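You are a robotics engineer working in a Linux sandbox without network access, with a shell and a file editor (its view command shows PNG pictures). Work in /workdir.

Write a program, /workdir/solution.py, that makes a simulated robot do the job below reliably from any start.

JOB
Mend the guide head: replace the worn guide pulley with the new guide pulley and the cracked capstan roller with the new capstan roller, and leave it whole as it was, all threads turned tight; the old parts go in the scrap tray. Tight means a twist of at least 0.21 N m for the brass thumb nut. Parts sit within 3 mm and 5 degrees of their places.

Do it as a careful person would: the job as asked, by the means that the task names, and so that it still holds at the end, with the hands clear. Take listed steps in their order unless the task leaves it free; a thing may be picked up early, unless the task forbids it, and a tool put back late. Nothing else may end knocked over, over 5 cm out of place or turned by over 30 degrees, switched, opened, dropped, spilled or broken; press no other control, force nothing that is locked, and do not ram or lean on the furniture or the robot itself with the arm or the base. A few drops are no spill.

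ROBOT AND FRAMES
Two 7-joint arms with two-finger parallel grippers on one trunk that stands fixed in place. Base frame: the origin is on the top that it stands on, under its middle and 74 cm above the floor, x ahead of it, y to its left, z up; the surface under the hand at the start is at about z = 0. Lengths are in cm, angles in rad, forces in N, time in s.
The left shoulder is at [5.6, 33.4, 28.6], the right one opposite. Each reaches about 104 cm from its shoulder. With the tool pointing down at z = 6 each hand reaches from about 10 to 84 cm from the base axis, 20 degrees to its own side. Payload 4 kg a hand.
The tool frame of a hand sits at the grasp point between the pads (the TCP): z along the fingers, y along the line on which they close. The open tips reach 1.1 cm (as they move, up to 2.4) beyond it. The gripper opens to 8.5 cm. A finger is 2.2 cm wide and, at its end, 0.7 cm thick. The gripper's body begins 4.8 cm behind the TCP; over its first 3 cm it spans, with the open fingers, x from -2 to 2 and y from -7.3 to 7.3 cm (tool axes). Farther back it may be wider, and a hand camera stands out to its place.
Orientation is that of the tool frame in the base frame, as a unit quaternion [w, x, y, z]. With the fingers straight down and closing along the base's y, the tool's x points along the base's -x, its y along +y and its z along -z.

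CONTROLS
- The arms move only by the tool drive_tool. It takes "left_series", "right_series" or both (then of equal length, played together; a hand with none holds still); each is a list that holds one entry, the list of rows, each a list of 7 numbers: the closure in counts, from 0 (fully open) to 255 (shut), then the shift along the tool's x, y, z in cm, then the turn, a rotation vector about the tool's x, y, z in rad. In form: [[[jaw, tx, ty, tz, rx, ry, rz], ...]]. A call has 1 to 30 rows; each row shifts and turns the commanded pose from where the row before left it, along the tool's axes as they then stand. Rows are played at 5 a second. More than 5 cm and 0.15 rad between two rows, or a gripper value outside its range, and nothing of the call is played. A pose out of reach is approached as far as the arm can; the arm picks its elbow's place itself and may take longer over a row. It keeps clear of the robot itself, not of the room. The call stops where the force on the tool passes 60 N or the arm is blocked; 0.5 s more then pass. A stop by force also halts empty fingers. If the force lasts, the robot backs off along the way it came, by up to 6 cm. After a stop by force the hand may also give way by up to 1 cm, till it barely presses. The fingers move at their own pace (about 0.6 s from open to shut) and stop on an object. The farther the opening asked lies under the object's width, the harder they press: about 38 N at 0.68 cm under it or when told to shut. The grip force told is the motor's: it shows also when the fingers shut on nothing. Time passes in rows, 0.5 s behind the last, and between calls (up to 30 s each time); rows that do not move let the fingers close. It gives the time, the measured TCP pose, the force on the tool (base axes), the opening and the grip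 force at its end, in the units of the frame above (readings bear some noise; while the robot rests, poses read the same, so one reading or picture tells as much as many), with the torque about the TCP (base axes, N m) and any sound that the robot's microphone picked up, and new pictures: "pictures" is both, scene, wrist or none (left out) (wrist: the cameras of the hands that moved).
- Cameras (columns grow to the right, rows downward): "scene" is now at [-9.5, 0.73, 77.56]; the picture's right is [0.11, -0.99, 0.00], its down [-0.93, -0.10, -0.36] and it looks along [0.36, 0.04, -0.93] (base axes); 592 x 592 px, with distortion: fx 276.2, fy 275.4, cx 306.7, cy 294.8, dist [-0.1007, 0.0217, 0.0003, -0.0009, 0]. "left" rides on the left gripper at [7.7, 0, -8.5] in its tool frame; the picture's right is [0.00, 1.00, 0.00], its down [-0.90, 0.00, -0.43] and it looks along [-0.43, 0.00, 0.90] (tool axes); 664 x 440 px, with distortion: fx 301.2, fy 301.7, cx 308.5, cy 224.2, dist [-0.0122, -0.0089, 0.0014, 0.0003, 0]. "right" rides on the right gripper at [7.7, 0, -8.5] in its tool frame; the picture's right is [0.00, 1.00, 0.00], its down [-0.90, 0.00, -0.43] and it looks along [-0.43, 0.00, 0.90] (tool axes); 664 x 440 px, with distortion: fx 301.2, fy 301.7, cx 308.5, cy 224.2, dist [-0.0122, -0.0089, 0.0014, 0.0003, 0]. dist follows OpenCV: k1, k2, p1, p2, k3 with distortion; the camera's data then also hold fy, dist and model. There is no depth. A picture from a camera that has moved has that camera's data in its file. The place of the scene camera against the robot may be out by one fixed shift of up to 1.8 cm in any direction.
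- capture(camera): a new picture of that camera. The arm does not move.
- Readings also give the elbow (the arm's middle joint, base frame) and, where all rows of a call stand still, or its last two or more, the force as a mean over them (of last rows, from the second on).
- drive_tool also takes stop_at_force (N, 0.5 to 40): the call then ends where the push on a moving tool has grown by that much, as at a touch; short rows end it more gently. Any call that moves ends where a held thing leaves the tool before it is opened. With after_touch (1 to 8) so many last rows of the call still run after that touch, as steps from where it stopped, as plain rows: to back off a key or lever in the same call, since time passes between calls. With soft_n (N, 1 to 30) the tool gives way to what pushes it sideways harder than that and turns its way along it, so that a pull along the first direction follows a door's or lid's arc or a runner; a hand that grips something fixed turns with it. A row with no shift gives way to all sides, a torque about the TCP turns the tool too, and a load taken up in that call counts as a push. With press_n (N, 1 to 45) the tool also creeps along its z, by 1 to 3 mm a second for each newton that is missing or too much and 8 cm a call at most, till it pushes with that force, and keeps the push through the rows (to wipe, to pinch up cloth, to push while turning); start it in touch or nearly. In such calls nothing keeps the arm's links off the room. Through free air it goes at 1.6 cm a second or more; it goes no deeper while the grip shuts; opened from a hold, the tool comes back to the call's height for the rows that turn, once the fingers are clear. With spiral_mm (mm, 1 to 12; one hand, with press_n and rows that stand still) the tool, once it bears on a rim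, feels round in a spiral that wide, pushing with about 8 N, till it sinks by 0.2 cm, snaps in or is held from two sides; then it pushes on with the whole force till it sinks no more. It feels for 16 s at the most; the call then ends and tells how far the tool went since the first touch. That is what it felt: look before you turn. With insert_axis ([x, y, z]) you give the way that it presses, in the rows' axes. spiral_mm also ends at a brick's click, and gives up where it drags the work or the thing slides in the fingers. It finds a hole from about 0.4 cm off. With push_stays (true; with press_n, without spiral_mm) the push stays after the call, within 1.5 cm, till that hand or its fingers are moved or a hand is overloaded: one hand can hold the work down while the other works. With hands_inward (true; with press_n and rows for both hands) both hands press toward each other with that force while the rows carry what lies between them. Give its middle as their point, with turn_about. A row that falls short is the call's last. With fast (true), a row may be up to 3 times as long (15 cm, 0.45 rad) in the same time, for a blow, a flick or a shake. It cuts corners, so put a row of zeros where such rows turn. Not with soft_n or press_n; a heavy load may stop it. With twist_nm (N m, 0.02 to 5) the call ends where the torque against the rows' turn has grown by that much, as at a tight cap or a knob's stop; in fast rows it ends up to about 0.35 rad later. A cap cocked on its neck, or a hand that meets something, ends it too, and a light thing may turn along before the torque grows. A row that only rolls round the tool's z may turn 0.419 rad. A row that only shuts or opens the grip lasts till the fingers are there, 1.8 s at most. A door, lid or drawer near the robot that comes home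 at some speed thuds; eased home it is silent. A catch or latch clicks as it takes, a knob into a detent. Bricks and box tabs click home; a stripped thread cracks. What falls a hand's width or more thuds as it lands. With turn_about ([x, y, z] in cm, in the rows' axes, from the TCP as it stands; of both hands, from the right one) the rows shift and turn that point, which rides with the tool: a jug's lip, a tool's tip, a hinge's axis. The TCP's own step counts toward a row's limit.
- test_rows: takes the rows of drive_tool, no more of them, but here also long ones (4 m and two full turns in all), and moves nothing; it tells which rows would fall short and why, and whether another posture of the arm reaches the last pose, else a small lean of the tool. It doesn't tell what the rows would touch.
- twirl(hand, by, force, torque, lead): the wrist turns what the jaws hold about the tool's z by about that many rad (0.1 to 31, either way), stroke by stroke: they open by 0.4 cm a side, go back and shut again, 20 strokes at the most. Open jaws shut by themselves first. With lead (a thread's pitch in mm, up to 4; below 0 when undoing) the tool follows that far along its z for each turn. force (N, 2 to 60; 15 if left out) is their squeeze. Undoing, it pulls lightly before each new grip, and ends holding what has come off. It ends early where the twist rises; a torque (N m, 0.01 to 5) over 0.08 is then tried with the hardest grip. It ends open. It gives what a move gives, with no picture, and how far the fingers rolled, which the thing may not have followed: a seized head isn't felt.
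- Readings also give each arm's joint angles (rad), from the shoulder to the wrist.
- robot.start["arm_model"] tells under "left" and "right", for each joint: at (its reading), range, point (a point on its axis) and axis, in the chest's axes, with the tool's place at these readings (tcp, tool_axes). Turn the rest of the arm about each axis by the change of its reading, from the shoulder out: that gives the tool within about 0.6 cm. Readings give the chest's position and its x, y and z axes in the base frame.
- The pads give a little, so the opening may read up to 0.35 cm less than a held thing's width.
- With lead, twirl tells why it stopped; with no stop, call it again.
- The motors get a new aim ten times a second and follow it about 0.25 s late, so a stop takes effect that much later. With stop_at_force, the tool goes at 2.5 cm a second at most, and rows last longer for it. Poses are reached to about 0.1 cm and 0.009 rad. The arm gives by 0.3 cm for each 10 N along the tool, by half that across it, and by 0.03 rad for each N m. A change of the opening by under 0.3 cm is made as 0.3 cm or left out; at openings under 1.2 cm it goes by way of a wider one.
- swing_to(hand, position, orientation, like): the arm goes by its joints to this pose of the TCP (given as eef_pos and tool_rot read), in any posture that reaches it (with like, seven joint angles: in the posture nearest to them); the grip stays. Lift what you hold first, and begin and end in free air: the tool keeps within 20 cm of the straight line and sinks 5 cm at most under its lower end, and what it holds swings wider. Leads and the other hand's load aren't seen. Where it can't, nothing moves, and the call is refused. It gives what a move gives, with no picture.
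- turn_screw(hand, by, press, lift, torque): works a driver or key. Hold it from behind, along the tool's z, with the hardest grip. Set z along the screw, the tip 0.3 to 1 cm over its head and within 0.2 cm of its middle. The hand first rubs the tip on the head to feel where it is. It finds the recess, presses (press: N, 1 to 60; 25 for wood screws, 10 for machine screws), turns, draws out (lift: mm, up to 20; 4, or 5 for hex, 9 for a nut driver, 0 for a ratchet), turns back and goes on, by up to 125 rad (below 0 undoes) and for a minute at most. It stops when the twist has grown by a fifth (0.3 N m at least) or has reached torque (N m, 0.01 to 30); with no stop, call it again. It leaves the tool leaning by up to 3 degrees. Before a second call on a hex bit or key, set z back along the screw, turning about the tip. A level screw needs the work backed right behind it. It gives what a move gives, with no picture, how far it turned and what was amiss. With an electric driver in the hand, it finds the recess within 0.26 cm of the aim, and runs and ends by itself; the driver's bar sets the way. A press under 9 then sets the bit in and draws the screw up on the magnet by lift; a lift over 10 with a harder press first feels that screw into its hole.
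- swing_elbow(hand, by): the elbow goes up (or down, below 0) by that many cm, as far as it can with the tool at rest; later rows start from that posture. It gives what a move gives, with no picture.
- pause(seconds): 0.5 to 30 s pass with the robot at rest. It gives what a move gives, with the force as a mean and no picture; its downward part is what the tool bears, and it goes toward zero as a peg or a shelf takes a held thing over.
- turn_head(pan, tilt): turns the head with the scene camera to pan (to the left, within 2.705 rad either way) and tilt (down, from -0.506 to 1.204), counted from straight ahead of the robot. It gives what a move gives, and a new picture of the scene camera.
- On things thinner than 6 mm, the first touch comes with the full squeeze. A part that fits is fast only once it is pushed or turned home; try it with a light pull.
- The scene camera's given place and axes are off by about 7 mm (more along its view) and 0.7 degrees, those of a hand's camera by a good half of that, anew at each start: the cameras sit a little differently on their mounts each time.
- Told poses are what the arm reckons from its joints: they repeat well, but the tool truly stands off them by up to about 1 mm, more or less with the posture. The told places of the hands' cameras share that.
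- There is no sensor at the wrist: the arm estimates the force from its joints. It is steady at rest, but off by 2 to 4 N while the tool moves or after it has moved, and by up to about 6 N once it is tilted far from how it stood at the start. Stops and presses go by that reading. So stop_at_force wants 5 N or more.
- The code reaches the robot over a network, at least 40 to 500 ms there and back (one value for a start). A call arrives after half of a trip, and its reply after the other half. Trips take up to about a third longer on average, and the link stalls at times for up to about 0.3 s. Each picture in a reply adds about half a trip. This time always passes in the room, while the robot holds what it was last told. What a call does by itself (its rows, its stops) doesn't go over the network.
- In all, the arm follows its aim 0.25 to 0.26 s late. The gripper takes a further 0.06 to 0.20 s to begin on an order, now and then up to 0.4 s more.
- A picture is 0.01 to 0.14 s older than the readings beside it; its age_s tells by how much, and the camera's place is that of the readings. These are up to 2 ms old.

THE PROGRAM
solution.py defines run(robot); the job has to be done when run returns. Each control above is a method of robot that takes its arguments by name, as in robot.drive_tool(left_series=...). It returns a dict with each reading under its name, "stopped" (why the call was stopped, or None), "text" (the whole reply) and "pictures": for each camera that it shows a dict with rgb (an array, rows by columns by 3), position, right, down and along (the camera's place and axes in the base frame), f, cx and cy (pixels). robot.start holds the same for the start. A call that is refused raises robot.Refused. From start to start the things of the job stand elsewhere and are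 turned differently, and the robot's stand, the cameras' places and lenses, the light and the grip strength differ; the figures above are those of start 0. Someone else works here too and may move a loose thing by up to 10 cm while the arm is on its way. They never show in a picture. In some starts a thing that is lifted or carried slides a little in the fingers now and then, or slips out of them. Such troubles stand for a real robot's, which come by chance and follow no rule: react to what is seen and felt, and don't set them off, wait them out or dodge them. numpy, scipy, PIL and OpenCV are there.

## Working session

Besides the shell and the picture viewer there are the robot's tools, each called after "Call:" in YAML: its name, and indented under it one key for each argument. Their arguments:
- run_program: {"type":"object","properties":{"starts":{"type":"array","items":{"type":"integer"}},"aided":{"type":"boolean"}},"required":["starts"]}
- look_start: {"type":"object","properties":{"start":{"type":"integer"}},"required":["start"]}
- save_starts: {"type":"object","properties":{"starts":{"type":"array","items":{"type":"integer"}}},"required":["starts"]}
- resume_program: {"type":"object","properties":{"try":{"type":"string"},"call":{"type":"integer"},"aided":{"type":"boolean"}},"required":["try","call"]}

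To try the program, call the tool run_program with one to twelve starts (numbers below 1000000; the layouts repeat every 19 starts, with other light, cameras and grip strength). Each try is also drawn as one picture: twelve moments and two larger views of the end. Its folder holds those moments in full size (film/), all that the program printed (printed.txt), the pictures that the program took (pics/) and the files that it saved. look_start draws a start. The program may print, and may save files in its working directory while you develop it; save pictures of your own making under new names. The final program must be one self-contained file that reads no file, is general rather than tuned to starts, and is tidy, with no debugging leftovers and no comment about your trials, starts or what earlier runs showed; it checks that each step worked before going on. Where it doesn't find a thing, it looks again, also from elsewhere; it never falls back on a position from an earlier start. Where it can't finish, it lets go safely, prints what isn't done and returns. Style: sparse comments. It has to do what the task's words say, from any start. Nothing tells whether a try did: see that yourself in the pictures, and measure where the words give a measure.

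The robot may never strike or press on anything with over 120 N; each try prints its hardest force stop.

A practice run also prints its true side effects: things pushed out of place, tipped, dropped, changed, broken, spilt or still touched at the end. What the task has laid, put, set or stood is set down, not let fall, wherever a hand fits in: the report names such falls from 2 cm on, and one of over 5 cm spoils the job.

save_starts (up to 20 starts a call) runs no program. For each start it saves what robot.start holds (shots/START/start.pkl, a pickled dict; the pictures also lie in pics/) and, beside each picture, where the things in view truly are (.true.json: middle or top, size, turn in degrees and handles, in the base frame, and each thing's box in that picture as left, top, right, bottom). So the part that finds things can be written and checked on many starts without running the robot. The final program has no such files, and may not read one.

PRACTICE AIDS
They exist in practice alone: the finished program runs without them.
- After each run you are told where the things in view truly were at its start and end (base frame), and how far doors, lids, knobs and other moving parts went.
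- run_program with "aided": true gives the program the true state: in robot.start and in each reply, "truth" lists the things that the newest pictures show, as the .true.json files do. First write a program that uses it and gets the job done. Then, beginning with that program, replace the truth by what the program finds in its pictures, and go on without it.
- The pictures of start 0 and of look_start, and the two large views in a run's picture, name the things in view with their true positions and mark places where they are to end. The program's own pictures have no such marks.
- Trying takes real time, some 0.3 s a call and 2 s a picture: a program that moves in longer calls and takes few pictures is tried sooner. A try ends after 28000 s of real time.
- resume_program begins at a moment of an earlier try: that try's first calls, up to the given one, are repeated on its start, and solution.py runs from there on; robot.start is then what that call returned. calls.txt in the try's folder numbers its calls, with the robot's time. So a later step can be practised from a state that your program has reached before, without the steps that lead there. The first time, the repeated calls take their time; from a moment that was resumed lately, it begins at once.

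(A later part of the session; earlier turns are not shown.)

```bash
cd /workdir; ls dev runs | head -80; wc -l dev/*.py solution.py; cat runs/017_start20/log.txt | cut -c1-220 | head -150
```

```text
dev:
__pycache__
build.py
data.py
debug.py
geo.py
hand.py
job.py
lib0.py
lib1.py
mont.py
motion.py
vision.py

runs:
002_start0
003_start0
004_start0
005_start0
006_start0
007_start0
008_start0
009_start0
010_start0
011_start0
012_start0
013_start0
014_start20
014_start23
014_start25
014_start28
014_start33
014_start37
015_start20
015_start23
015_start25
015_start26
015_start28
015_start32
015_start33
015_start37
016_start20
016_start23
017_start20
017_start23
    22 dev/build.py
    26 dev/data.py
    55 dev/debug.py
    27 dev/geo.py
   154 dev/hand.py
   741 dev/job.py
    57 dev/lib0.py
    72 dev/lib1.py
    10 dev/mont.py
    37 dev/motion.py
   315 dev/vision.py
  1303 solution.py
  2819 total
[0 0s] STEP find the guide head, the tray and the new parts
[19 39s] survey [30.47  9.94  4.71] [30.99 34.49  3.14] [ 0.34  0.02 -0.77] [ 0.07 -0.27  0.08] worn [30.47  4.14  1.2 ] [ 16.38 -15.45   0.  ] [ 27.64 -23.88   0.  ]
[19 39s] STEP take off a thumb nut
[23 46s] plate [30.51  9.93] 269.95 seat moved [ 0.03 -0.01]
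[27 58s] undo 0.74 [-0.08 -0.08  2.72] 2.69 [-2.2  0.2 -1.3] 1.38
[30 68s] undo 1.47 [-0.02 -0.02  2.74] 2.69 [ 0.  -0.6 -4.1] 2.32
[33 77s] undo 2.21 [-0.07 -0.1   2.87] 2.69 [-3.  -3.4  1. ] 2.34
[36 88s] undo 2.94 [ 0.06 -0.16  2.9 ] 2.69 [ 0.1 -1.7 -3. ] 2.22
[39 98s] undo 3.68 [ 0.02 -0.04  2.95] 2.75 [ 0.2  1.1 -0.2] 2.33
[42 109s] undo 4.42 [ 0.05 -0.11  3.01] 2.75 [-0.4 -2.5 -3.2] 2.35
[45 119s] undo 5.15 [-0.01 -0.02  3.11] 2.75 [-2.1 -1.8  0.4] 2.33
[48 129s] undo 5.89 [ 0.08 -0.17  3.2 ] 2.69 [-1.7 -2.3 -1.2] 2.27
[51 138s] undo 6.62 [ 0.04 -0.02  3.33] 2.69 [0.2 0.1 0.1] 2.36
[54 143s] pull False -1.30 0.67
[55 144s] set_down [25.97 -8.06  0.  ] 269.97 lean 0.00 []
[57 149s] inspect True [-0.15  0.02  2.94] tilt [-0.97 -0.87] q 0.93 w 2.69 err [-0.01 -0.32 -0.34] tilt 3
[63 159s] spot brass thumb nut True from z 12.05 [26.08 -7.7   0.  ] q 0.83 err [-0.02 -0.   -0.05] tilt 0
[63 159s] STEP take off a thumb nut
[67 165s] plate [30.43  9.73] 270.01 seat moved [-0.08 -0.2 ]
[71 178s] undo 0.74 [-0.02  0.03  2.66] 2.75 [ 1.1 -0.1 -0.1] 1.64
[74 188s] undo 1.47 [ 0.01 -0.04  2.76] 2.75 [-1.3 -0.2 -0.5] 2.34
[77 198s] undo 2.21 [ 0.04 -0.06  2.77] 2.69 [-1.8  0.3 -1.8] 2.37
[80 208s] undo 2.94 [ 0.06 -0.02  2.93] 2.69 [ 0.9 -0.2  0.1] 2.28
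[83 219s] undo 3.68 [-0.    0.01  2.96] 2.72 [-0.2  0.3 -3.1] 2.33
[86 229s] undo 4.42 [-0.02 -0.04  3.06] 2.75 [-1.6 -0.1  0.9] 2.37
[89 240s] undo 5.15 [ 0.04 -0.13  3.07] 2.75 [-2.1 -1.4 -3.2] 2.28
[92 251s] undo 5.89 [0.12 0.02 3.23] 2.75 [1.9 1.3 0.2] 2.27
[95 261s] undo 6.62 [ 0.08 -0.07  3.26] 2.69 [0.1 0.3 0.1] 2.40
[98 266s] pull False 0.10 0.62
[99 267s] set_down [17.01 15.93  0.  ] 269.95 lean -0.00 []
[101 271s] inspect True [-0.29  0.03  2.96] tilt [ 1.96 -0.55] q 0.92 w 2.69 err [ 0.01 -0.34 -0.36] tilt 1
[107 281s] spot brass thumb nut True from z 11.95 [17.05 16.07  0.  ] q 0.87 err [ 0.05  0.07 -0.05] tilt 0
[107 281s] STEP take off the bridge bar
[113 290s] plate [30.44  9.65] 269.90 seat moved [ 0.   -0.07]
[119 299s] set_down [40.93 -6.77  0.  ] 270.01 lean 0.10 []
[121 301s] inspect True [0.06 0.02 2.53] tilt [0.06 0.65] q 0.51 w 2.40 err [0.01 0.06 0.05] tilt 0
   # 123 306.70 stopped in row 7 (right hand): the force on the tool changed by as much as was asked; the commanded pose now lies on the row's line, as far along as the tool got
[127 310s] spot bridge bar True from z 17.05 [40.99 -6.73  0.  ] q 1.00 err [-0.01 -0.03  0.  ] tilt 0
[127 310s] STEP scrap the worn guide pulley
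[132 318s] plate [30.5   9.63] 269.91 seat moved [ 0.06 -0.02]
[140 331s] set_down [28.27 31.81  0.4 ] 269.93 lean -0.00 []
[142 332s] inspect True [0.   0.02 2.43] tilt [-0.32 -0.26] q 1.00 w 4.67 err [-0.03 -0.05 -0.09] tilt 1
[148 342s] spot worn guide pulley True from z 11.93 [28.24 31.86  0.4 ] q 1.00 err [ 0.04 -0.04  0.  ] tilt 0
[148 342s] STEP scrap the cracked capstan roller
[155 350s] plate [30.48  9.62] 269.92 seat moved [-0.02 -0.01]
[163 364s] set_down [33.73 36.27  0.4 ] 269.81 lean 12.00 []
[165 365s] inspect True [-0.26  0.02  2.65] tilt [11.76  0.14] q 1.00 w 5.09 err [-0.01  0.03 -0.02] tilt 0
[171 375s] spot cracked capstan roller True from z 11.92 [33.76 36.34  0.4 ] q 1.00 err [-0.04  0.04  0.  ] tilt 0
[171 375s] STEP fit the new capstan roller
[173 380s] spot new capstan roller True from z 20.01 [ 28.2  -24.41   0.  ] q 1.00 err [ 0.   -0.01  0.  ] tilt 0
[174 380s] grip right 0.00 -15.00
[176 383s] spot new capstan roller True from z 9.38 [ 28.27 -24.44   0.  ] q 1.00 err [ 0.07 -0.04  0.  ] tilt 0
[178 384s] spot new capstan roller True from z 5.47 [ 28.24 -24.44   0.  ] q 1.00 err [ 0.04 -0.04  0.  ] tilt 0
[180 386s] spot new capstan roller True from z 2.65 [ 28.26 -24.43   0.  ] q 1.00 err [ 0.06 -0.03  0.  ] tilt 0
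[182 390s] set_down [ 34.98 -23.38   0.  ] 269.92 lean -15.12 []
[184 391s] inspect True [0.31 0.   2.72] tilt [-14.64   0.14] q 1.00 w 5.20 err [-0.01 -0.08  0.01] tilt 0
[190 401s] spot new capstan roller True from z 12.08 [ 35.12 -23.3    0.  ] q 1.00 err [0.02 0.   0.  ] tilt 0
[192 403s] spot new capstan roller True from z 20.02 [ 35.1 -23.3   0. ] q 1.00 err [ 0. -0.  0.] tilt 0
[193 403s] grip right 0.00 0.00
[195 406s] spot new capstan roller True from z 9.50 [ 35.11 -23.29   0.  ] q 1.00 err [0.01 0.01 0.  ] tilt 0
[197 407s] spot new capstan roller True from z 5.39 [ 35.06 -23.3    0.  ] q 1.00 err [-0.04 -0.    0.  ] tilt 0
[199 410s] spot new capstan roller True from z 2.45 [ 35.12 -23.32   0.  ] q 1.00 err [ 0.02 -0.02  0.  ] tilt 0
[205 419s] plate [30.49  9.66] 269.97 seat moved [0.   0.04]
[206 419s] inspect True [-0.05  0.03  2.52] tilt [0.5  0.14] q 1.00 w 5.20 err [ 0.04 -0.01 -0.03] tilt 0
[210 423s] hover [0.02 0.07 3.54]
   # 211 428.60 stopped in row 23 (right hand): the force on the tool changed by as much as was asked; the commanded pose now lies on the row's line, as far along as the tool got
[211 429s] push 0.00 [ 1.2 -1.4  0.8] stopped in row 23 (right hand): the force on the tool changed by as much as was asked; the commanded pose now lies on the row's line, as far along as the tool got
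[212 429s] inspect True [-0.08  0.02  2.5 ] tilt [0.54 0.04] q 0.86 w 5.20 err [-0.01 -0.01  0.02] tilt 1
[212 429s] seated [0.   0.03 0.02] 0.30
[216 433s] check new capstan roller True q 0.96 err [-0.01 -0.04  0.  ] tilt 0
[216 433s] STEP fit the new guide pulley
[218 436s] spot new guide pulley True from z 19.99 [ 16.71 -15.94   0.  ] q 1.00 err [ 0.01 -0.04  0.  ] tilt 0
[219 436s] grip right 0.00 -15.00
[221 440s] spot new guide pulley True from z 9.45 [ 16.75 -15.93   0.  ] q 1.00 err [ 0.05 -0.03  0.  ] tilt 0
[223 441s] spot new guide pulley True from z 5.49 [ 16.74 -15.96   0.  ] q 1.00 err [ 0.04 -0.06  0.  ] tilt 0
[225 443s] spot new guide pulley True from z 2.62 [ 16.72 -15.93   0.  ] q 1.00 err [ 0.02 -0.03  0.  ] tilt 0
   # 227 446.50 stopped in row 5 (right hand): the held thing left the tool; the commanded pose is now the measured one
PRINT mount new guide pulley: it slipped out of the fingers
[227 446s] RECOVER ['mount new guide pulley: it slipped out of the fingers']
[230 450s] spot new guide pulley False from z 20.06 [ 16.77 -15.55   0.  ]
[232 454s] spot new guide pulley False from z 25.99 [ 16.77 -15.55   0.  ]
[236 466s] spot new guide pulley False from z 19.81 [ 18.38 -15.47   0.  ]
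[238 467s] spot new guide pulley False from z 19.95 [ 20.03 -15.23   0.  ]
[240 471s] spot new guide pulley False from z 19.87 [48.78 19.12  0.  ]
PRINT mount new guide pulley: the arm fell short
[241 474s] RECOVER ['mount new guide pulley: the arm fell short']
[244 478s] spot new guide pulley False from z 19.94 [ 16.77 -15.55   0.  ]
[246 482s] spot new guide pulley False from z 26.03 [ 16.77 -15.55   0.  ]
[250 494s] spot new guide pulley False from z 19.94 [ 18.4  -15.51   0.  ]
[252 496s] spot new guide pulley False from z 19.95 [ 19.97 -15.25   0.  ]
PRINT mount new guide pulley: the arm fell short
[253 498s] RECOVER ['mount new guide pulley: the arm fell short']
[256 501s] spot new guide pulley False from z 20.01 [ 16.77 -15.55   0.  ]
[258 505s] spot new guide pulley False from z 26.03 [ 16.77 -15.55   0.  ]
[262 516s] spot new guide pulley False from z 20.16 [ 18.42 -15.5    0.  ]
[264 517s] spot new guide pulley False from z 20.05 [ 19.96 -15.25   0.  ]
[266 520s] spot new guide pulley False from z 19.95 [ -5.84 -12.02   0.  ]
PRINT mount new guide pulley: the arm fell short
[267 521s] RECOVER ['mount new guide pulley: the arm fell short']
PRINT mount new guide pulley: the arm fell short
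[269 522s] RECOVER ['mount new guide pulley: the arm fell short']
PRINT mount new guide pulley: the arm fell short
PRINT Not done: fit the new guide pulley; refit the bridge bar; screw a thumb nut tight; screw a thumb nut tight
[271 524s] RECOVER ['Not done: fit the new guide pulley; refit the bridge bar; screw a thumb nut tight; screw a thumb nut tight']
PRINT withdraw : row 16 steps farther than a row can; nothing moved
[273 525s] RECOVER ['withdraw : row 16 steps farther than a row can; nothing moved']
[274 526s] RECOVER ['withdraw : row 16 steps farther than a row can; nothing moved']
PRINT withdraw : row 16 steps farther than a row can; nothing moved
[276 526s] RECOVER ['withdraw : row 16 steps farther than a row can; nothing moved']
[277 527s] RECOVER ['withdraw : row 16 steps farther than a row can; nothing moved']
PRINT withdraw : row 16 steps farther than a row can; nothing moved
PRINT The hand could not be withdrawn.
```

```bash
cd /workdir; cat dev/motion.py dev/hand.py
```

```text
import numpy as np
from scipy.spatial.transform import Rotation as Rot
DEG = np.pi / 180
SHUT = 255
CARRY, LOOK, PARK = 11.0, 20.0, 38.0

class Trouble(Exception):
    pass

def wrap(angle):
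    return (angle + np.pi) % (2 * np.pi) - np.pi

def heading(vector):
    return float(np.arctan2(vector[1], vector[0]))

def unit(angle):
    return np.array([np.cos(angle), np.sin(angle)])

def turned(rotvec):
    return Rot.from_rotvec(rotvec).as_matrix()

def turn_of(matrix):
    return Rot.from_matrix(matrix).as_rotvec()

def tool_axes(yaw, lean=0.0):
    c, s = np.cos(yaw), np.sin(yaw)
    return np.array([[-c, -s, 0], [-s, c, 0], [0, 0, -1.0]]) @ turned([0, lean, 0])

def jaw_for(width):
    return int(np.clip(round(SHUT * (1 - width / 8.5)), 0, SHUT))

def up(height):
    return np.array([0, 0, height], float)


def tip_reach(width):
    return float(np.interp(width, [0, 2.8, 5.2, 6.6, 8.5], [2.4, 2.37, 2.04, 1.7, 1.08]))
from vision import *


class Hand:
    """One arm. `aim` is the pose it was last sent to, `pos` and `rot` are what it reads."""

    def __init__(self, robot, side):
        self.robot, self.side = robot, side
        model = robot.start['arm_model'][side]
        self.shoulder = np.add(model['point'][0][:2], robot.start['chest position'][:2])
        self.sense = -np.sign(np.dot(model['axis'][6], model['tool_axes'][2]))
        self.fix = np.zeros(6)
        self.held = self.hold = None
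        self.note(robot.start)
        self.jaw = jaw_for(self.width)
        self.trim(1.0)

    def note(self, reply):
        self.reply = reply
        self.pos = np.array(reply[self.side + '_eef_pos'], float)
        self.rot = Rot.from_quat(np.roll(reply[self.side + '_tool_rot'], -1)).as_matrix()
        self.width = reply[self.side + '_width']
        self.force = np.array(reply[self.side + '_force'])
        self.moment = np.array(reply[self.side + '_moment'])
        self.wrist = reply[self.side + '_joint angles'][6]

    def trim(self, share=0.6):
        """Counts a share of the arm's lag as part of its aim, so that the next move takes it out."""
        if share == 1.0:
            self.aim, self.aim_rot = self.pos.copy(), self.rot.copy()
        else:
            self.aim = self.aim + share * (self.pos - self.aim)
            self.aim_rot = turned(share * turn_of(self.rot @ self.aim_rot.T)) @ self.aim_rot

    def attitude(self):
        yaw = heading(self.aim_rot[:2, 1]) - np.pi / 2
        fingers = tool_axes(yaw).T @ self.aim_rot[:, 2]
        return yaw, float(np.arctan2(fingers[0], fingers[2]))

    def radius(self, point):
        return np.linalg.norm(np.asarray(point)[..., :2] - self.shoulder, axis=-1)

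    def wrist_for(self, point, yaw):
        return wrap(np.pi + self.sense * (yaw - heading(point[:2] - self.shoulder)))

    def yaw_for(self, point, wrist):
        return heading(point[:2] - self.shoulder) + self.sense * (wrist - np.pi)

    def rows(self, poses):
        rows, pos, rot = [], self.aim, self.aim_rot
        for next_pos, next_rot in poses:
            rows.append([self.jaw, *(rot.T @ (next_pos - pos)), *turn_of(rot.T @ next_rot)])
            pos, rot = next_pos, next_rot
        return rows

    def still(self, count=1):
        return [[self.jaw, 0, 0, 0, 0, 0, 0]] * count

    def series(self, rows):
        return {self.side + '_series': [[[float(value) for value in row] for row in rows]]}

    def drive(self, rows, **options):
        """Plays rows; gives the reason if they were stopped."""
        for first in range(0, len(rows), 30):
            batch = rows[first:first + 30]
            self.note(self.robot.drive_tool(**self.series(batch), **options))
            if self.reply['stopped'] or 'press_n' in options:
                self.trim(1.0)
            else:
                for row in batch:
                    self.aim = self.aim + self.aim_rot @ row[1:4]
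                    self.aim_rot = self.aim_rot @ turned(row[4:])
            if self.held and self.width < self.held.shape.width - 0.9:
                raise Trouble('it slipped out of the fingers')
            if self.reply['stopped']:
                return self.reply['stopped']
        return None

    def line(self, target, rot=None, step=3.0, start=None):
        pos, first = start or (self.aim, self.aim_rot)
        turn = np.zeros(3) if rot is None else turn_of(rot @ first.T)
        count = int(np.ceil(max(np.linalg.norm(target - pos) / step, np.linalg.norm(turn) / 0.13, 1)))
        return [(pos + (target - pos) * k, turned(turn * k) @ first) for k in np.arange(1, count + 1) / count]

    def route(self, target, yaw, lean=0.0, height=CARRY):
        """Up, across at a safe height without passing close to the shoulder or the wrist's stop, and down."""
        height = max(self.aim[2], target[2], height)
        first, last = np.append(self.aim[:2], height), np.append(target[:2], height)
        poses = self.line(first) if height > self.aim[2] + 0.3 else []
        start_yaw, start_lean = self.attitude()
        rough = heading(last[:2] - self.shoulder) - heading(first[:2] - self.shoulder) \
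            + self.sense * (self.wrist_for(last, yaw) - self.wrist)
        swing = rough + wrap(yaw - start_yaw - rough)
        nearest = min(self.radius(first), self.radius(last), 30)
        count = int(np.ceil(max(np.linalg.norm(last - first) / 3.3, np.hypot(swing, lean - start_lean) / 0.13, 1)))
        for k in np.arange(1, count + 1) / count:
            point = first + k * (last - first)
            point[:2] = self.shoulder + (point[:2] - self.shoulder) * max(1, nearest / self.radius(point))
            poses.append((point, tool_axes(start_yaw + k * swing, start_lean + k * (lean - start_lean))))
        return poses + (self.line(target, start=poses[-1]) if height > target[2] + 0.01 else [])

    def reaches(self, poses):
        stride = int(np.ceil(len(poses) / 30))
        rows = self.rows(poses[::-1][::stride][::-1])
        return 'short' not in self.robot.test_rows(**self.series(rows))['text']

    def follow(self, poses):
        stopped = self.drive(self.rows(poses))
        if stopped:
            raise Trouble(f'the arm was stopped: {stopped}')
        if np.linalg.norm(self.pos - self.aim) > 0.7 or np.linalg.norm(turn_of(self.rot.T @ self.aim_rot)) > 3 * DEG:
            self.trim(1.0)
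            raise Trouble('the arm fell short')

    def travel(self, target, yaw, lean=0.0, height=CARRY):
        self.trim()
        self.follow(self.route(np.array(target, float), yaw, lean, height))

    def shift(self, target, rot=None):
        self.trim()
        self.follow(self.line(target, rot))

    def feel(self, target, step=0.17, force=6):
        """Creeps to a point; tells whether something stopped the hand on the way."""
        return bool(self.drive(self.rows(self.line(target, step=step)), stop_at_force=force))

    def rise(self, height=CARRY):
        if self.aim[2] < height - 0.3:
            self.follow(self.line(np.append(self.aim[:2], height), step=2.0))

    def roll(self, angle, lift=0.0, pivot=None, per_row=0.4):
        """Rows that turn the hand about an upright axis, anticlockwise as seen from above."""
        pivot = self.aim if pivot is None else pivot
        count = int(np.ceil(abs(angle) / per_row))
        poses = []
        for k in np.arange(1, count + 1) / count:
            rot = self.aim_rot @ turned([0, 0, -angle * k])
            poses.append((pivot + turned(up(angle * k)) @ (self.aim - pivot) + up(lift * k), rot))
        return self.rows(poses)

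    def set_jaws(self, jaw):
        self.jaw = jaw
        self.drive(self.still())

    def look(self):
        return View(self.robot.capture(camera=self.side)['pictures'][self.side], self.fix)

    def park(self):
        spot = np.append(self.shoulder + 36 * unit(np.sign(self.shoulder[1]) * 50 * DEG), PARK)
        if not 25 < self.radius(self.aim) < 62:
            between = self.shoulder + (self.aim[:2] - self.shoulder) / self.radius(self.aim) * 30 \
                * (1 if self.radius(self.aim) < 30 else 2)
            self.travel(np.append(between, max(self.aim[2], LOOK)), self.attitude()[0])
        self.travel(spot, self.yaw_for(spot, np.clip(self.wrist, -1.5, 1.5)))
```

```bash
cd /workdir; cat dev/vision.py
```

```text
import itertools
from collections import namedtuple

import cv2
import numpy as np
from scipy import ndimage
from scipy.optimize import least_squares
from motion import *

# Sizes in cm. A part's own frame has its origin in the middle of its foot.
SCREWS = np.array([[a * 10.5, b * 3.4, 0.88] for a in (-1, 1) for b in (-1, 1)])
SCREW_RINGS = (0.17, 0.41, 0.62), (0.2, 1, 0)
HUB_RINGS = (0.45, 0.62, 0.92, 1.1), (None, 1, 0, 1)
PIN_PITCH, STUD_PITCH = 5.8, 10.0


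class View:
    """A picture with its camera; `fix` corrects the camera's told place and axes."""

    def __init__(self, picture, fix):
        rgb = np.asarray(picture['rgb'], np.float32)[..., :3]
        pixels = rgb[::6, ::6].reshape(-1, 3)
        pale = pixels[np.ptp(pixels, axis=1) < 0.3 * pixels.max(1)]
        ranked = pale[np.argsort(pale.sum(1))]
        self.rgb = rgb / np.median(ranked[len(ranked) // 3:], axis=0)
        u, _, vt = np.linalg.svd(np.array([picture['right'], picture['down'], picture['along']], float).T)
        self.told = np.array(picture['position'], float), u @ vt
        self.focal = np.array([picture['f'], picture.get('fy', picture['f'])])
        self.middle = np.array([picture['cx'], picture['cy']])
        self.lens = np.array(picture.get('dist', np.zeros(5)), float)
        self.adjust(fix)

    def adjust(self, fix):
        self.eye = self.told[0] + self.told[1] @ fix[:3]
        self.axes = self.told[1] @ turned(fix[3:])
        return self

    def project(self, points):
        local = (np.asarray(points, float) - self.eye) @ self.axes
        depth = np.maximum(local[..., 2], 1e-3)
        x, y = local[..., 0] / depth, local[..., 1] / depth
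        r = x * x + y * y
        k1, k2, p1, p2, k3 = self.lens
        gain = 1 + r * (k1 + r * (k2 + r * k3))
        pixels = np.stack([x * gain + 2 * p1 * x * y + p2 * (r + 2 * x * x),
                           y * gain + p1 * (r + 2 * y * y) + 2 * p2 * x * y], -1) * self.focal + self.middle
        pixels[r > 3] = -1e3
        return pixels

    def sees(self, points, margin=3):
        pixels = self.project(points)
        return np.all((pixels > margin) & (pixels < np.array(self.rgb.shape[1::-1]) - 1 - margin), -1)

    def sample(self, pixels):
        pixels = pixels.astype(np.float32)
        colours = cv2.remap(self.rgb, pixels[..., 0], pixels[..., 1], cv2.INTER_CUBIC, borderMode=cv2.BORDER_REPLICATE)
        return np.maximum(colours, 0)

    def colours(self, points):
        return self.sample(self.project(points)[None])[0]

    def plan(self, centre, reach, height, cell):
        """The picture laid onto a level plane, and the points of its cells."""
        steps = np.arange(-round(reach / cell), round(reach / cell) + 1) * cell
        points = np.stack(np.broadcast_arrays(centre[0] + steps[:, None], centre[1] + steps, height), -1)
        return self.sample(self.project(points)), points


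def grey(rgb):
    return rgb.mean(-1)


def warmth(rgb):
    return (rgb[..., 0] - rgb[..., 2]) / (rgb[..., 0] + rgb[..., 2] + 0.15)


def brassiness(rgb):
    return warmth(rgb) + np.clip(rgb[..., 0] - 1.1, 0, 0.4)


def blueness(rgb):
    return -warmth(rgb)


def redness(rgb):
    return (rgb[..., 0] - rgb[..., 1]) / (rgb[..., 0] + rgb[..., 1] + 0.15)


def likeness(image, radii, levels, cell):
    """Correlation of every spot of a plan with a pattern of rings; a first level of None is left open."""
    steps = np.arange(-int(radii[-1] / cell), int(radii[-1] / cell) + 1) * cell
    r = np.hypot(steps[:, None], steps)
    mask = (r <= radii[-1]) & ((r >= radii[0]) | (levels[0] is not None))
    levels = [levels[1] if levels[0] is None else levels[0], *levels[1:]]
    pattern = sum((outer - inner) * np.clip((r - radius) / (1.5 * cell) + 0.5, 0, 1)
                  for radius, inner, outer in zip(radii, levels, levels[1:]))
    pattern = (pattern - pattern[mask].mean()) / pattern[mask].std()
    weights = mask / mask.sum()
    image = image.astype(float)
    mean, square, product = (cv2.filter2D(a, -1, b) for a, b in
                             ((image, weights), (image * image, weights), (image, weights * pattern)))
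    return product / np.sqrt(np.maximum(square - mean * mean, 0) + 0.03 ** 2)


def peaks(view, score, points, least, most=12):
    """Local maxima of a score, best first, placed between the cells."""
    cell = points[1, 0, 0] - points[0, 0, 0]
    tops = (score == ndimage.maximum_filter(score, max(3, int(1.5 / cell)))) & (score > least)
    tops[[0, -1]] = tops[:, [0, -1]] = False
    found = []
    for i, j in sorted(np.argwhere(tops), key=lambda at: -score[tuple(at)]):
        point = points[i, j].copy()
        for axis, (a, b, c) in enumerate((score[i - 1:i + 2, j], score[i, j - 1:j + 2])):
            point[axis] += cell * 0.5 * (a - c) / min(a - 2 * b + c, -1e-6)
        if view.sees(point, 8):
            found.append((point, float(score[i, j])))
    return found[:most]


def patches(mask, points, lengths, widths):
    """Oblong patches of a mask within the given sizes, as (centre, heading of the long side)."""
    labels, count = ndimage.label(ndimage.binary_opening(mask))
    found = []
    for label in range(1, count + 1):
        centre, size, angle = cv2.minAreaRect(points[labels == label][:, :2].astype(np.float32))
        if lengths[0] < max(size) < lengths[1] and widths[0] < min(size) < widths[1]:
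            found.append((np.array(centre), (angle + 90 * (size[1] > size[0])) * DEG))
    return found


def placed(pose, local):
    """Points of a level thing whose pose is (x, y, heading)."""
    return np.asarray(local, float) @ turned([0, 0, pose[2]]).T + [pose[0], pose[1], 0]


def find_screws(view, pose, reach):
    found = []
    for index, guess in enumerate(placed(pose, SCREWS)):
        image, points = view.plan(guess, reach + 0.6, guess[2], 0.04)
        for point, _ in peaks(view, likeness(grey(image), *SCREW_RINGS, 0.04), points, 0.8, 1):
            if np.linalg.norm(point - guess) < reach:
                found.append((view, index, view.project(point)))
    return found


def ring(radius, height, count=40, along=0.0):
    normals = np.array([[*unit(a), 0] for a in np.arange(count) * 2 * np.pi / count])
    return radius * normals + [along, 0, height], normals


def rim(half, height, corner):
    sides = []
    for axis in (0, 1):
        across = half[1 - axis] - corner
        for sign in (-1, 1):
            normal = sign * np.eye(3)[axis]
            sides += [(half[axis] * normal + t * np.eye(3)[1 - axis] + [0, 0, height], normal)
                      for t in np.linspace(-across, across, max(5, int(across * 4)))]
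    return tuple(np.array(a) for a in zip(*sides))


def silhouette(points, normals, eye, foot):
    """A top rim, dropped to the foot on the side that faces the eye."""
    points = points.copy()
    points[np.sum(normals * (eye - points), 1) > 0, 2] = foot
    return points, normals


# An outline lists (points, outward normals, sense): the tone rises (1), falls (-1) or just changes (0) outward.
def roller_outline(eye):
    return [(*ring(0.624, 2.2), -1), (*ring(0.92, 2.2), 1)]


def nut_outline(eye):
    return [(*silhouette(*ring(1.35, 1.42, 60), eye, 0.35), -1)]


def bar_outline(eye):
    holes = [(*ring(0.425, 1.0, 20, k * PIN_PITCH), 0) for k in (-1, 0, 1)]
    return [(*silhouette(*rim((11.4, 1.2), 0.95, 0.3), eye, 0.0), -1), *holes]


def tray_outline(eye):
    return [(*silhouette(*rim((8.0, 6.0), 3.5, 1.5), eye, 0.0), -1)]


# A footprint is a box of half sides `half`, rounded by `radius`; `grip` is the TCP's height over the foot.
Shape = namedtuple('Shape', 'half radius height width grip outline tone')
NUT = Shape((0, 0), 1.4, 1.5, 2.7, 2.6, nut_outline, brassiness)
PULLEY = Shape((0, 0), 2.4, 2.2, 4.72, 2.4, roller_outline, grey)
CAPSTAN = Shape((0, 0), 2.6, 2.2, 5.12, 2.4, roller_outline, grey)
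BAR = Shape((10.2, 0), 1.2, 1.0, 2.4, 2.55, bar_outline, blueness)
TRAY = Shape((7.0, 5.0), 1.0, 3.5, None, None, tray_outline, redness)


def trace_edges(view, origin, axes, outline, tone, reach):
    """For each point of an outline: the picture's normal, the edge found along it, and whether there is one."""
    groups = outline(axes.T @ (view.eye - origin))
    local, normals = (np.concatenate([group[k] for group in groups]) for k in (0, 1))
    sense = np.concatenate([np.full(len(group[0]), group[2]) for group in groups])
    seen = view.sees(origin + local @ axes.T)
    local, normals, sense = local[seen], normals[seen], sense[seen]
    if len(local) < 12:
        return None
    pixels, ahead, outside = (view.project(origin + (local + 0.02 * step) @ axes.T)
                              for step in (0, np.cross([0, 0, 1], normals), normals))
    along = (ahead - pixels) / np.linalg.norm(ahead - pixels, axis=1)[:, None]
    across = along[:, ::-1] * [1, -1]
    across *= np.sign(np.sum(across * (outside - pixels), 1))[:, None]
    offsets = np.arange(-reach - 1.5, reach + 1.6, 0.5)
    strip = pixels[:, None] + offsets[:, None] * across[:, None]
    colours = np.mean([view.sample(strip + k * along[:, None]) for k in (-1, 0, 1)], 0)
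    tones = tone(colours)
    right_way = np.clip(sense[:, None] * (tones[:, 4:] - tones[:, :-4]) / 0.04, 0, 1)
    slope = np.abs(colours[:, 4:] - colours[:, :-4]).mean(-1) * np.where(sense[:, None] == 0, 1, right_way)
    offsets = offsets[2:-2]
    best = 1 + np.argmax((slope * np.exp(-0.5 * (offsets / reach) ** 2))[:, 1:-1], 1)
    a, b, c = (slope[np.arange(len(best)), best + k] for k in (-1, 0, 1))
    shift = offsets[best] + 0.5 * np.clip(0.5 * (a - c) / np.minimum(a - 2 * b + c, -1e-6), -1, 1)
    return local, across, pixels + shift[:, None] * across, b > 0.04


def fit_outline(view, origin, axes, shape, spread, frame=np.eye(3), reaches=(6, 3, 2)):
    """Moves a pose till its outline lies on the picture's edges. `spread` is the leeway of the three
    shifts and three turns in `frame`. Gives the pose and the share of the outline that agrees."""
    spread = np.array(spread, float)
    free = spread > 0

    def pose(values):
        change = np.zeros(6)
        change[free] = values * spread[free]
        return origin + frame @ change[:3], turned(frame @ change[3:]) @ axes

    def misses(values):
        where, how = pose(values)
        return np.sum((view.project(where + local @ how.T) - edges) * across, 1)

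    values = np.zeros(free.sum())
    for reach in reaches:
        traced = trace_edges(view, *pose(values), shape.outline, shape.tone, reach)
        if traced is None:
            return origin, axes, 0.0
        local, across, edges, strong = traced
        values = least_squares(lambda v: np.append(misses(v)[strong], 0.5 * v), values,
                               loss='soft_l1' if reach > 3 else 'cauchy', f_scale=0.6).x
    return *pose(values), float(np.mean(strong & (np.abs(misses(values)) < 1.0)))


def bare_table(image, near, known=False):
    """The cells of a plan that show known things or the open table top, which fills most of the cells `near`."""
    smooth = np.log(cv2.GaussianBlur(image, (0, 0), 1.0) + 0.05)
    change = smooth - np.median(smooth[near], axis=0)
    slope = np.hypot(*np.gradient(grey(smooth)))
    plain = (np.ptp(change, axis=-1) < 0.07) & (grey(change) > -0.6) & (grey(change) < 0.15) & (slope < 0.05)
    labels, _ = ndimage.label(ndimage.binary_opening(plain | known, np.ones((3, 3)), iterations=2))
    return (labels > 0) & (labels == np.argmax(np.bincount(labels[near & (labels > 0)], minlength=1)))


def colour_name(colours):
    red, green, blue = np.log(np.median(colours, axis=0) + 0.05)
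    if red - blue < 0.14:
        return 'white' if red > -0.5 and red - blue > -0.25 else 'other'
    if red - green > 0.4 and red > -0.55:
        return 'orange'
    return 'yellow' if green - blue > 0.8 * (red - green) and red > -0.9 else 'brown'


def seek_plate(view, guess, reach):
    """The plate's pose from the pattern of its corner screws, or None."""
    image, points = view.plan(guess, reach + 12, SCREWS[0, 2], 0.06)
    spots = np.array([point for point, _ in peaks(view, likeness(grey(image), *SCREW_RINGS, 0.06), points, 0.65, 30)])
    poses = []
    for a, b in itertools.permutations(spots, 2):
        turn = heading(b - a)
        if abs(np.linalg.norm(b - a) - 2 * SCREWS[-1, 0]) < 1.0 and np.cos(turn - guess[2]) > 0:
            for across in SCREWS[:2, 1]:
                pose = np.append((a + b)[:2] / 2 + across * unit(turn + np.pi / 2), guess[2] + wrap(turn - guess[2]))
                misses = np.linalg.norm(placed(pose, SCREWS)[:, None] - spots, axis=2).min(1)
                poses.append((np.minimum(misses, 0.7).sum(), np.sum(misses < 0.5), pose))
    _, count, pose = min(poses, key=lambda entry: entry[0], default=(0, 0, None))
    return pose if count >= 3 else None


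def fit_plate(sightings, pose, fix, calibrate=False):
    """The plate's pose, and if asked the camera's correction too, from sightings of its screws."""
    def misses(values):
        screws = placed(values[:3], SCREWS)
        return np.concatenate([view.adjust(values[3:] if calibrate else fix).project(screws[index]) - pixel
                               for view, index, pixel in sightings])

    start = np.append(pose, fix) if calibrate else pose
    leeway = np.array([3, 3, 0.1, 0.5, 0.5, 0.5, 0.008, 0.008, 0.008])[:len(start)]
    values = start
    for loss in ('soft_l1', 'cauchy'):
        values = least_squares(lambda v: np.append(misses(v), 0.3 * (v - start) / leeway), values,
                               loss=loss, f_scale=0.5, x_scale=leeway).x
    return values[:3], values[3:] if calibrate else fix, float(np.percentile(np.abs(misses(values)), 75))


def sight(view, shape, centre, reach, floor):
    """Rough poses of things of this shape that lie flat on a floor, as (origin, axes, colour)."""
    top = floor + shape.height
    if shape is BAR:
        image, points = view.plan(centre, reach + 12, top, 0.15)
        return [(np.append(xy, floor), turned([0, 0, turn]), 'blue')
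                for xy, turn in patches(blueness(image) > 0.2, points, (19, 26), (1.6, 4.5))]
    if shape is NUT:
        image, points = view.plan(centre, reach + 2, top - 0.3, 0.1)
        score = likeness(np.minimum(brassiness(image), 0.4), (1.4, 2.0), (1, 0), 0.1)
    else:
        image, points = view.plan(centre, reach + 1, top, 0.07)
        score = likeness(grey(image), *HUB_RINGS, 0.07)
    body = ring(0.6 if shape is NUT else 1.7, 0)[0]
    return [(np.append(point[:2], floor), np.eye(3), colour_name(view.colours(point + body)))
            for point, _ in peaks(view, score, points, 0.55)]
```

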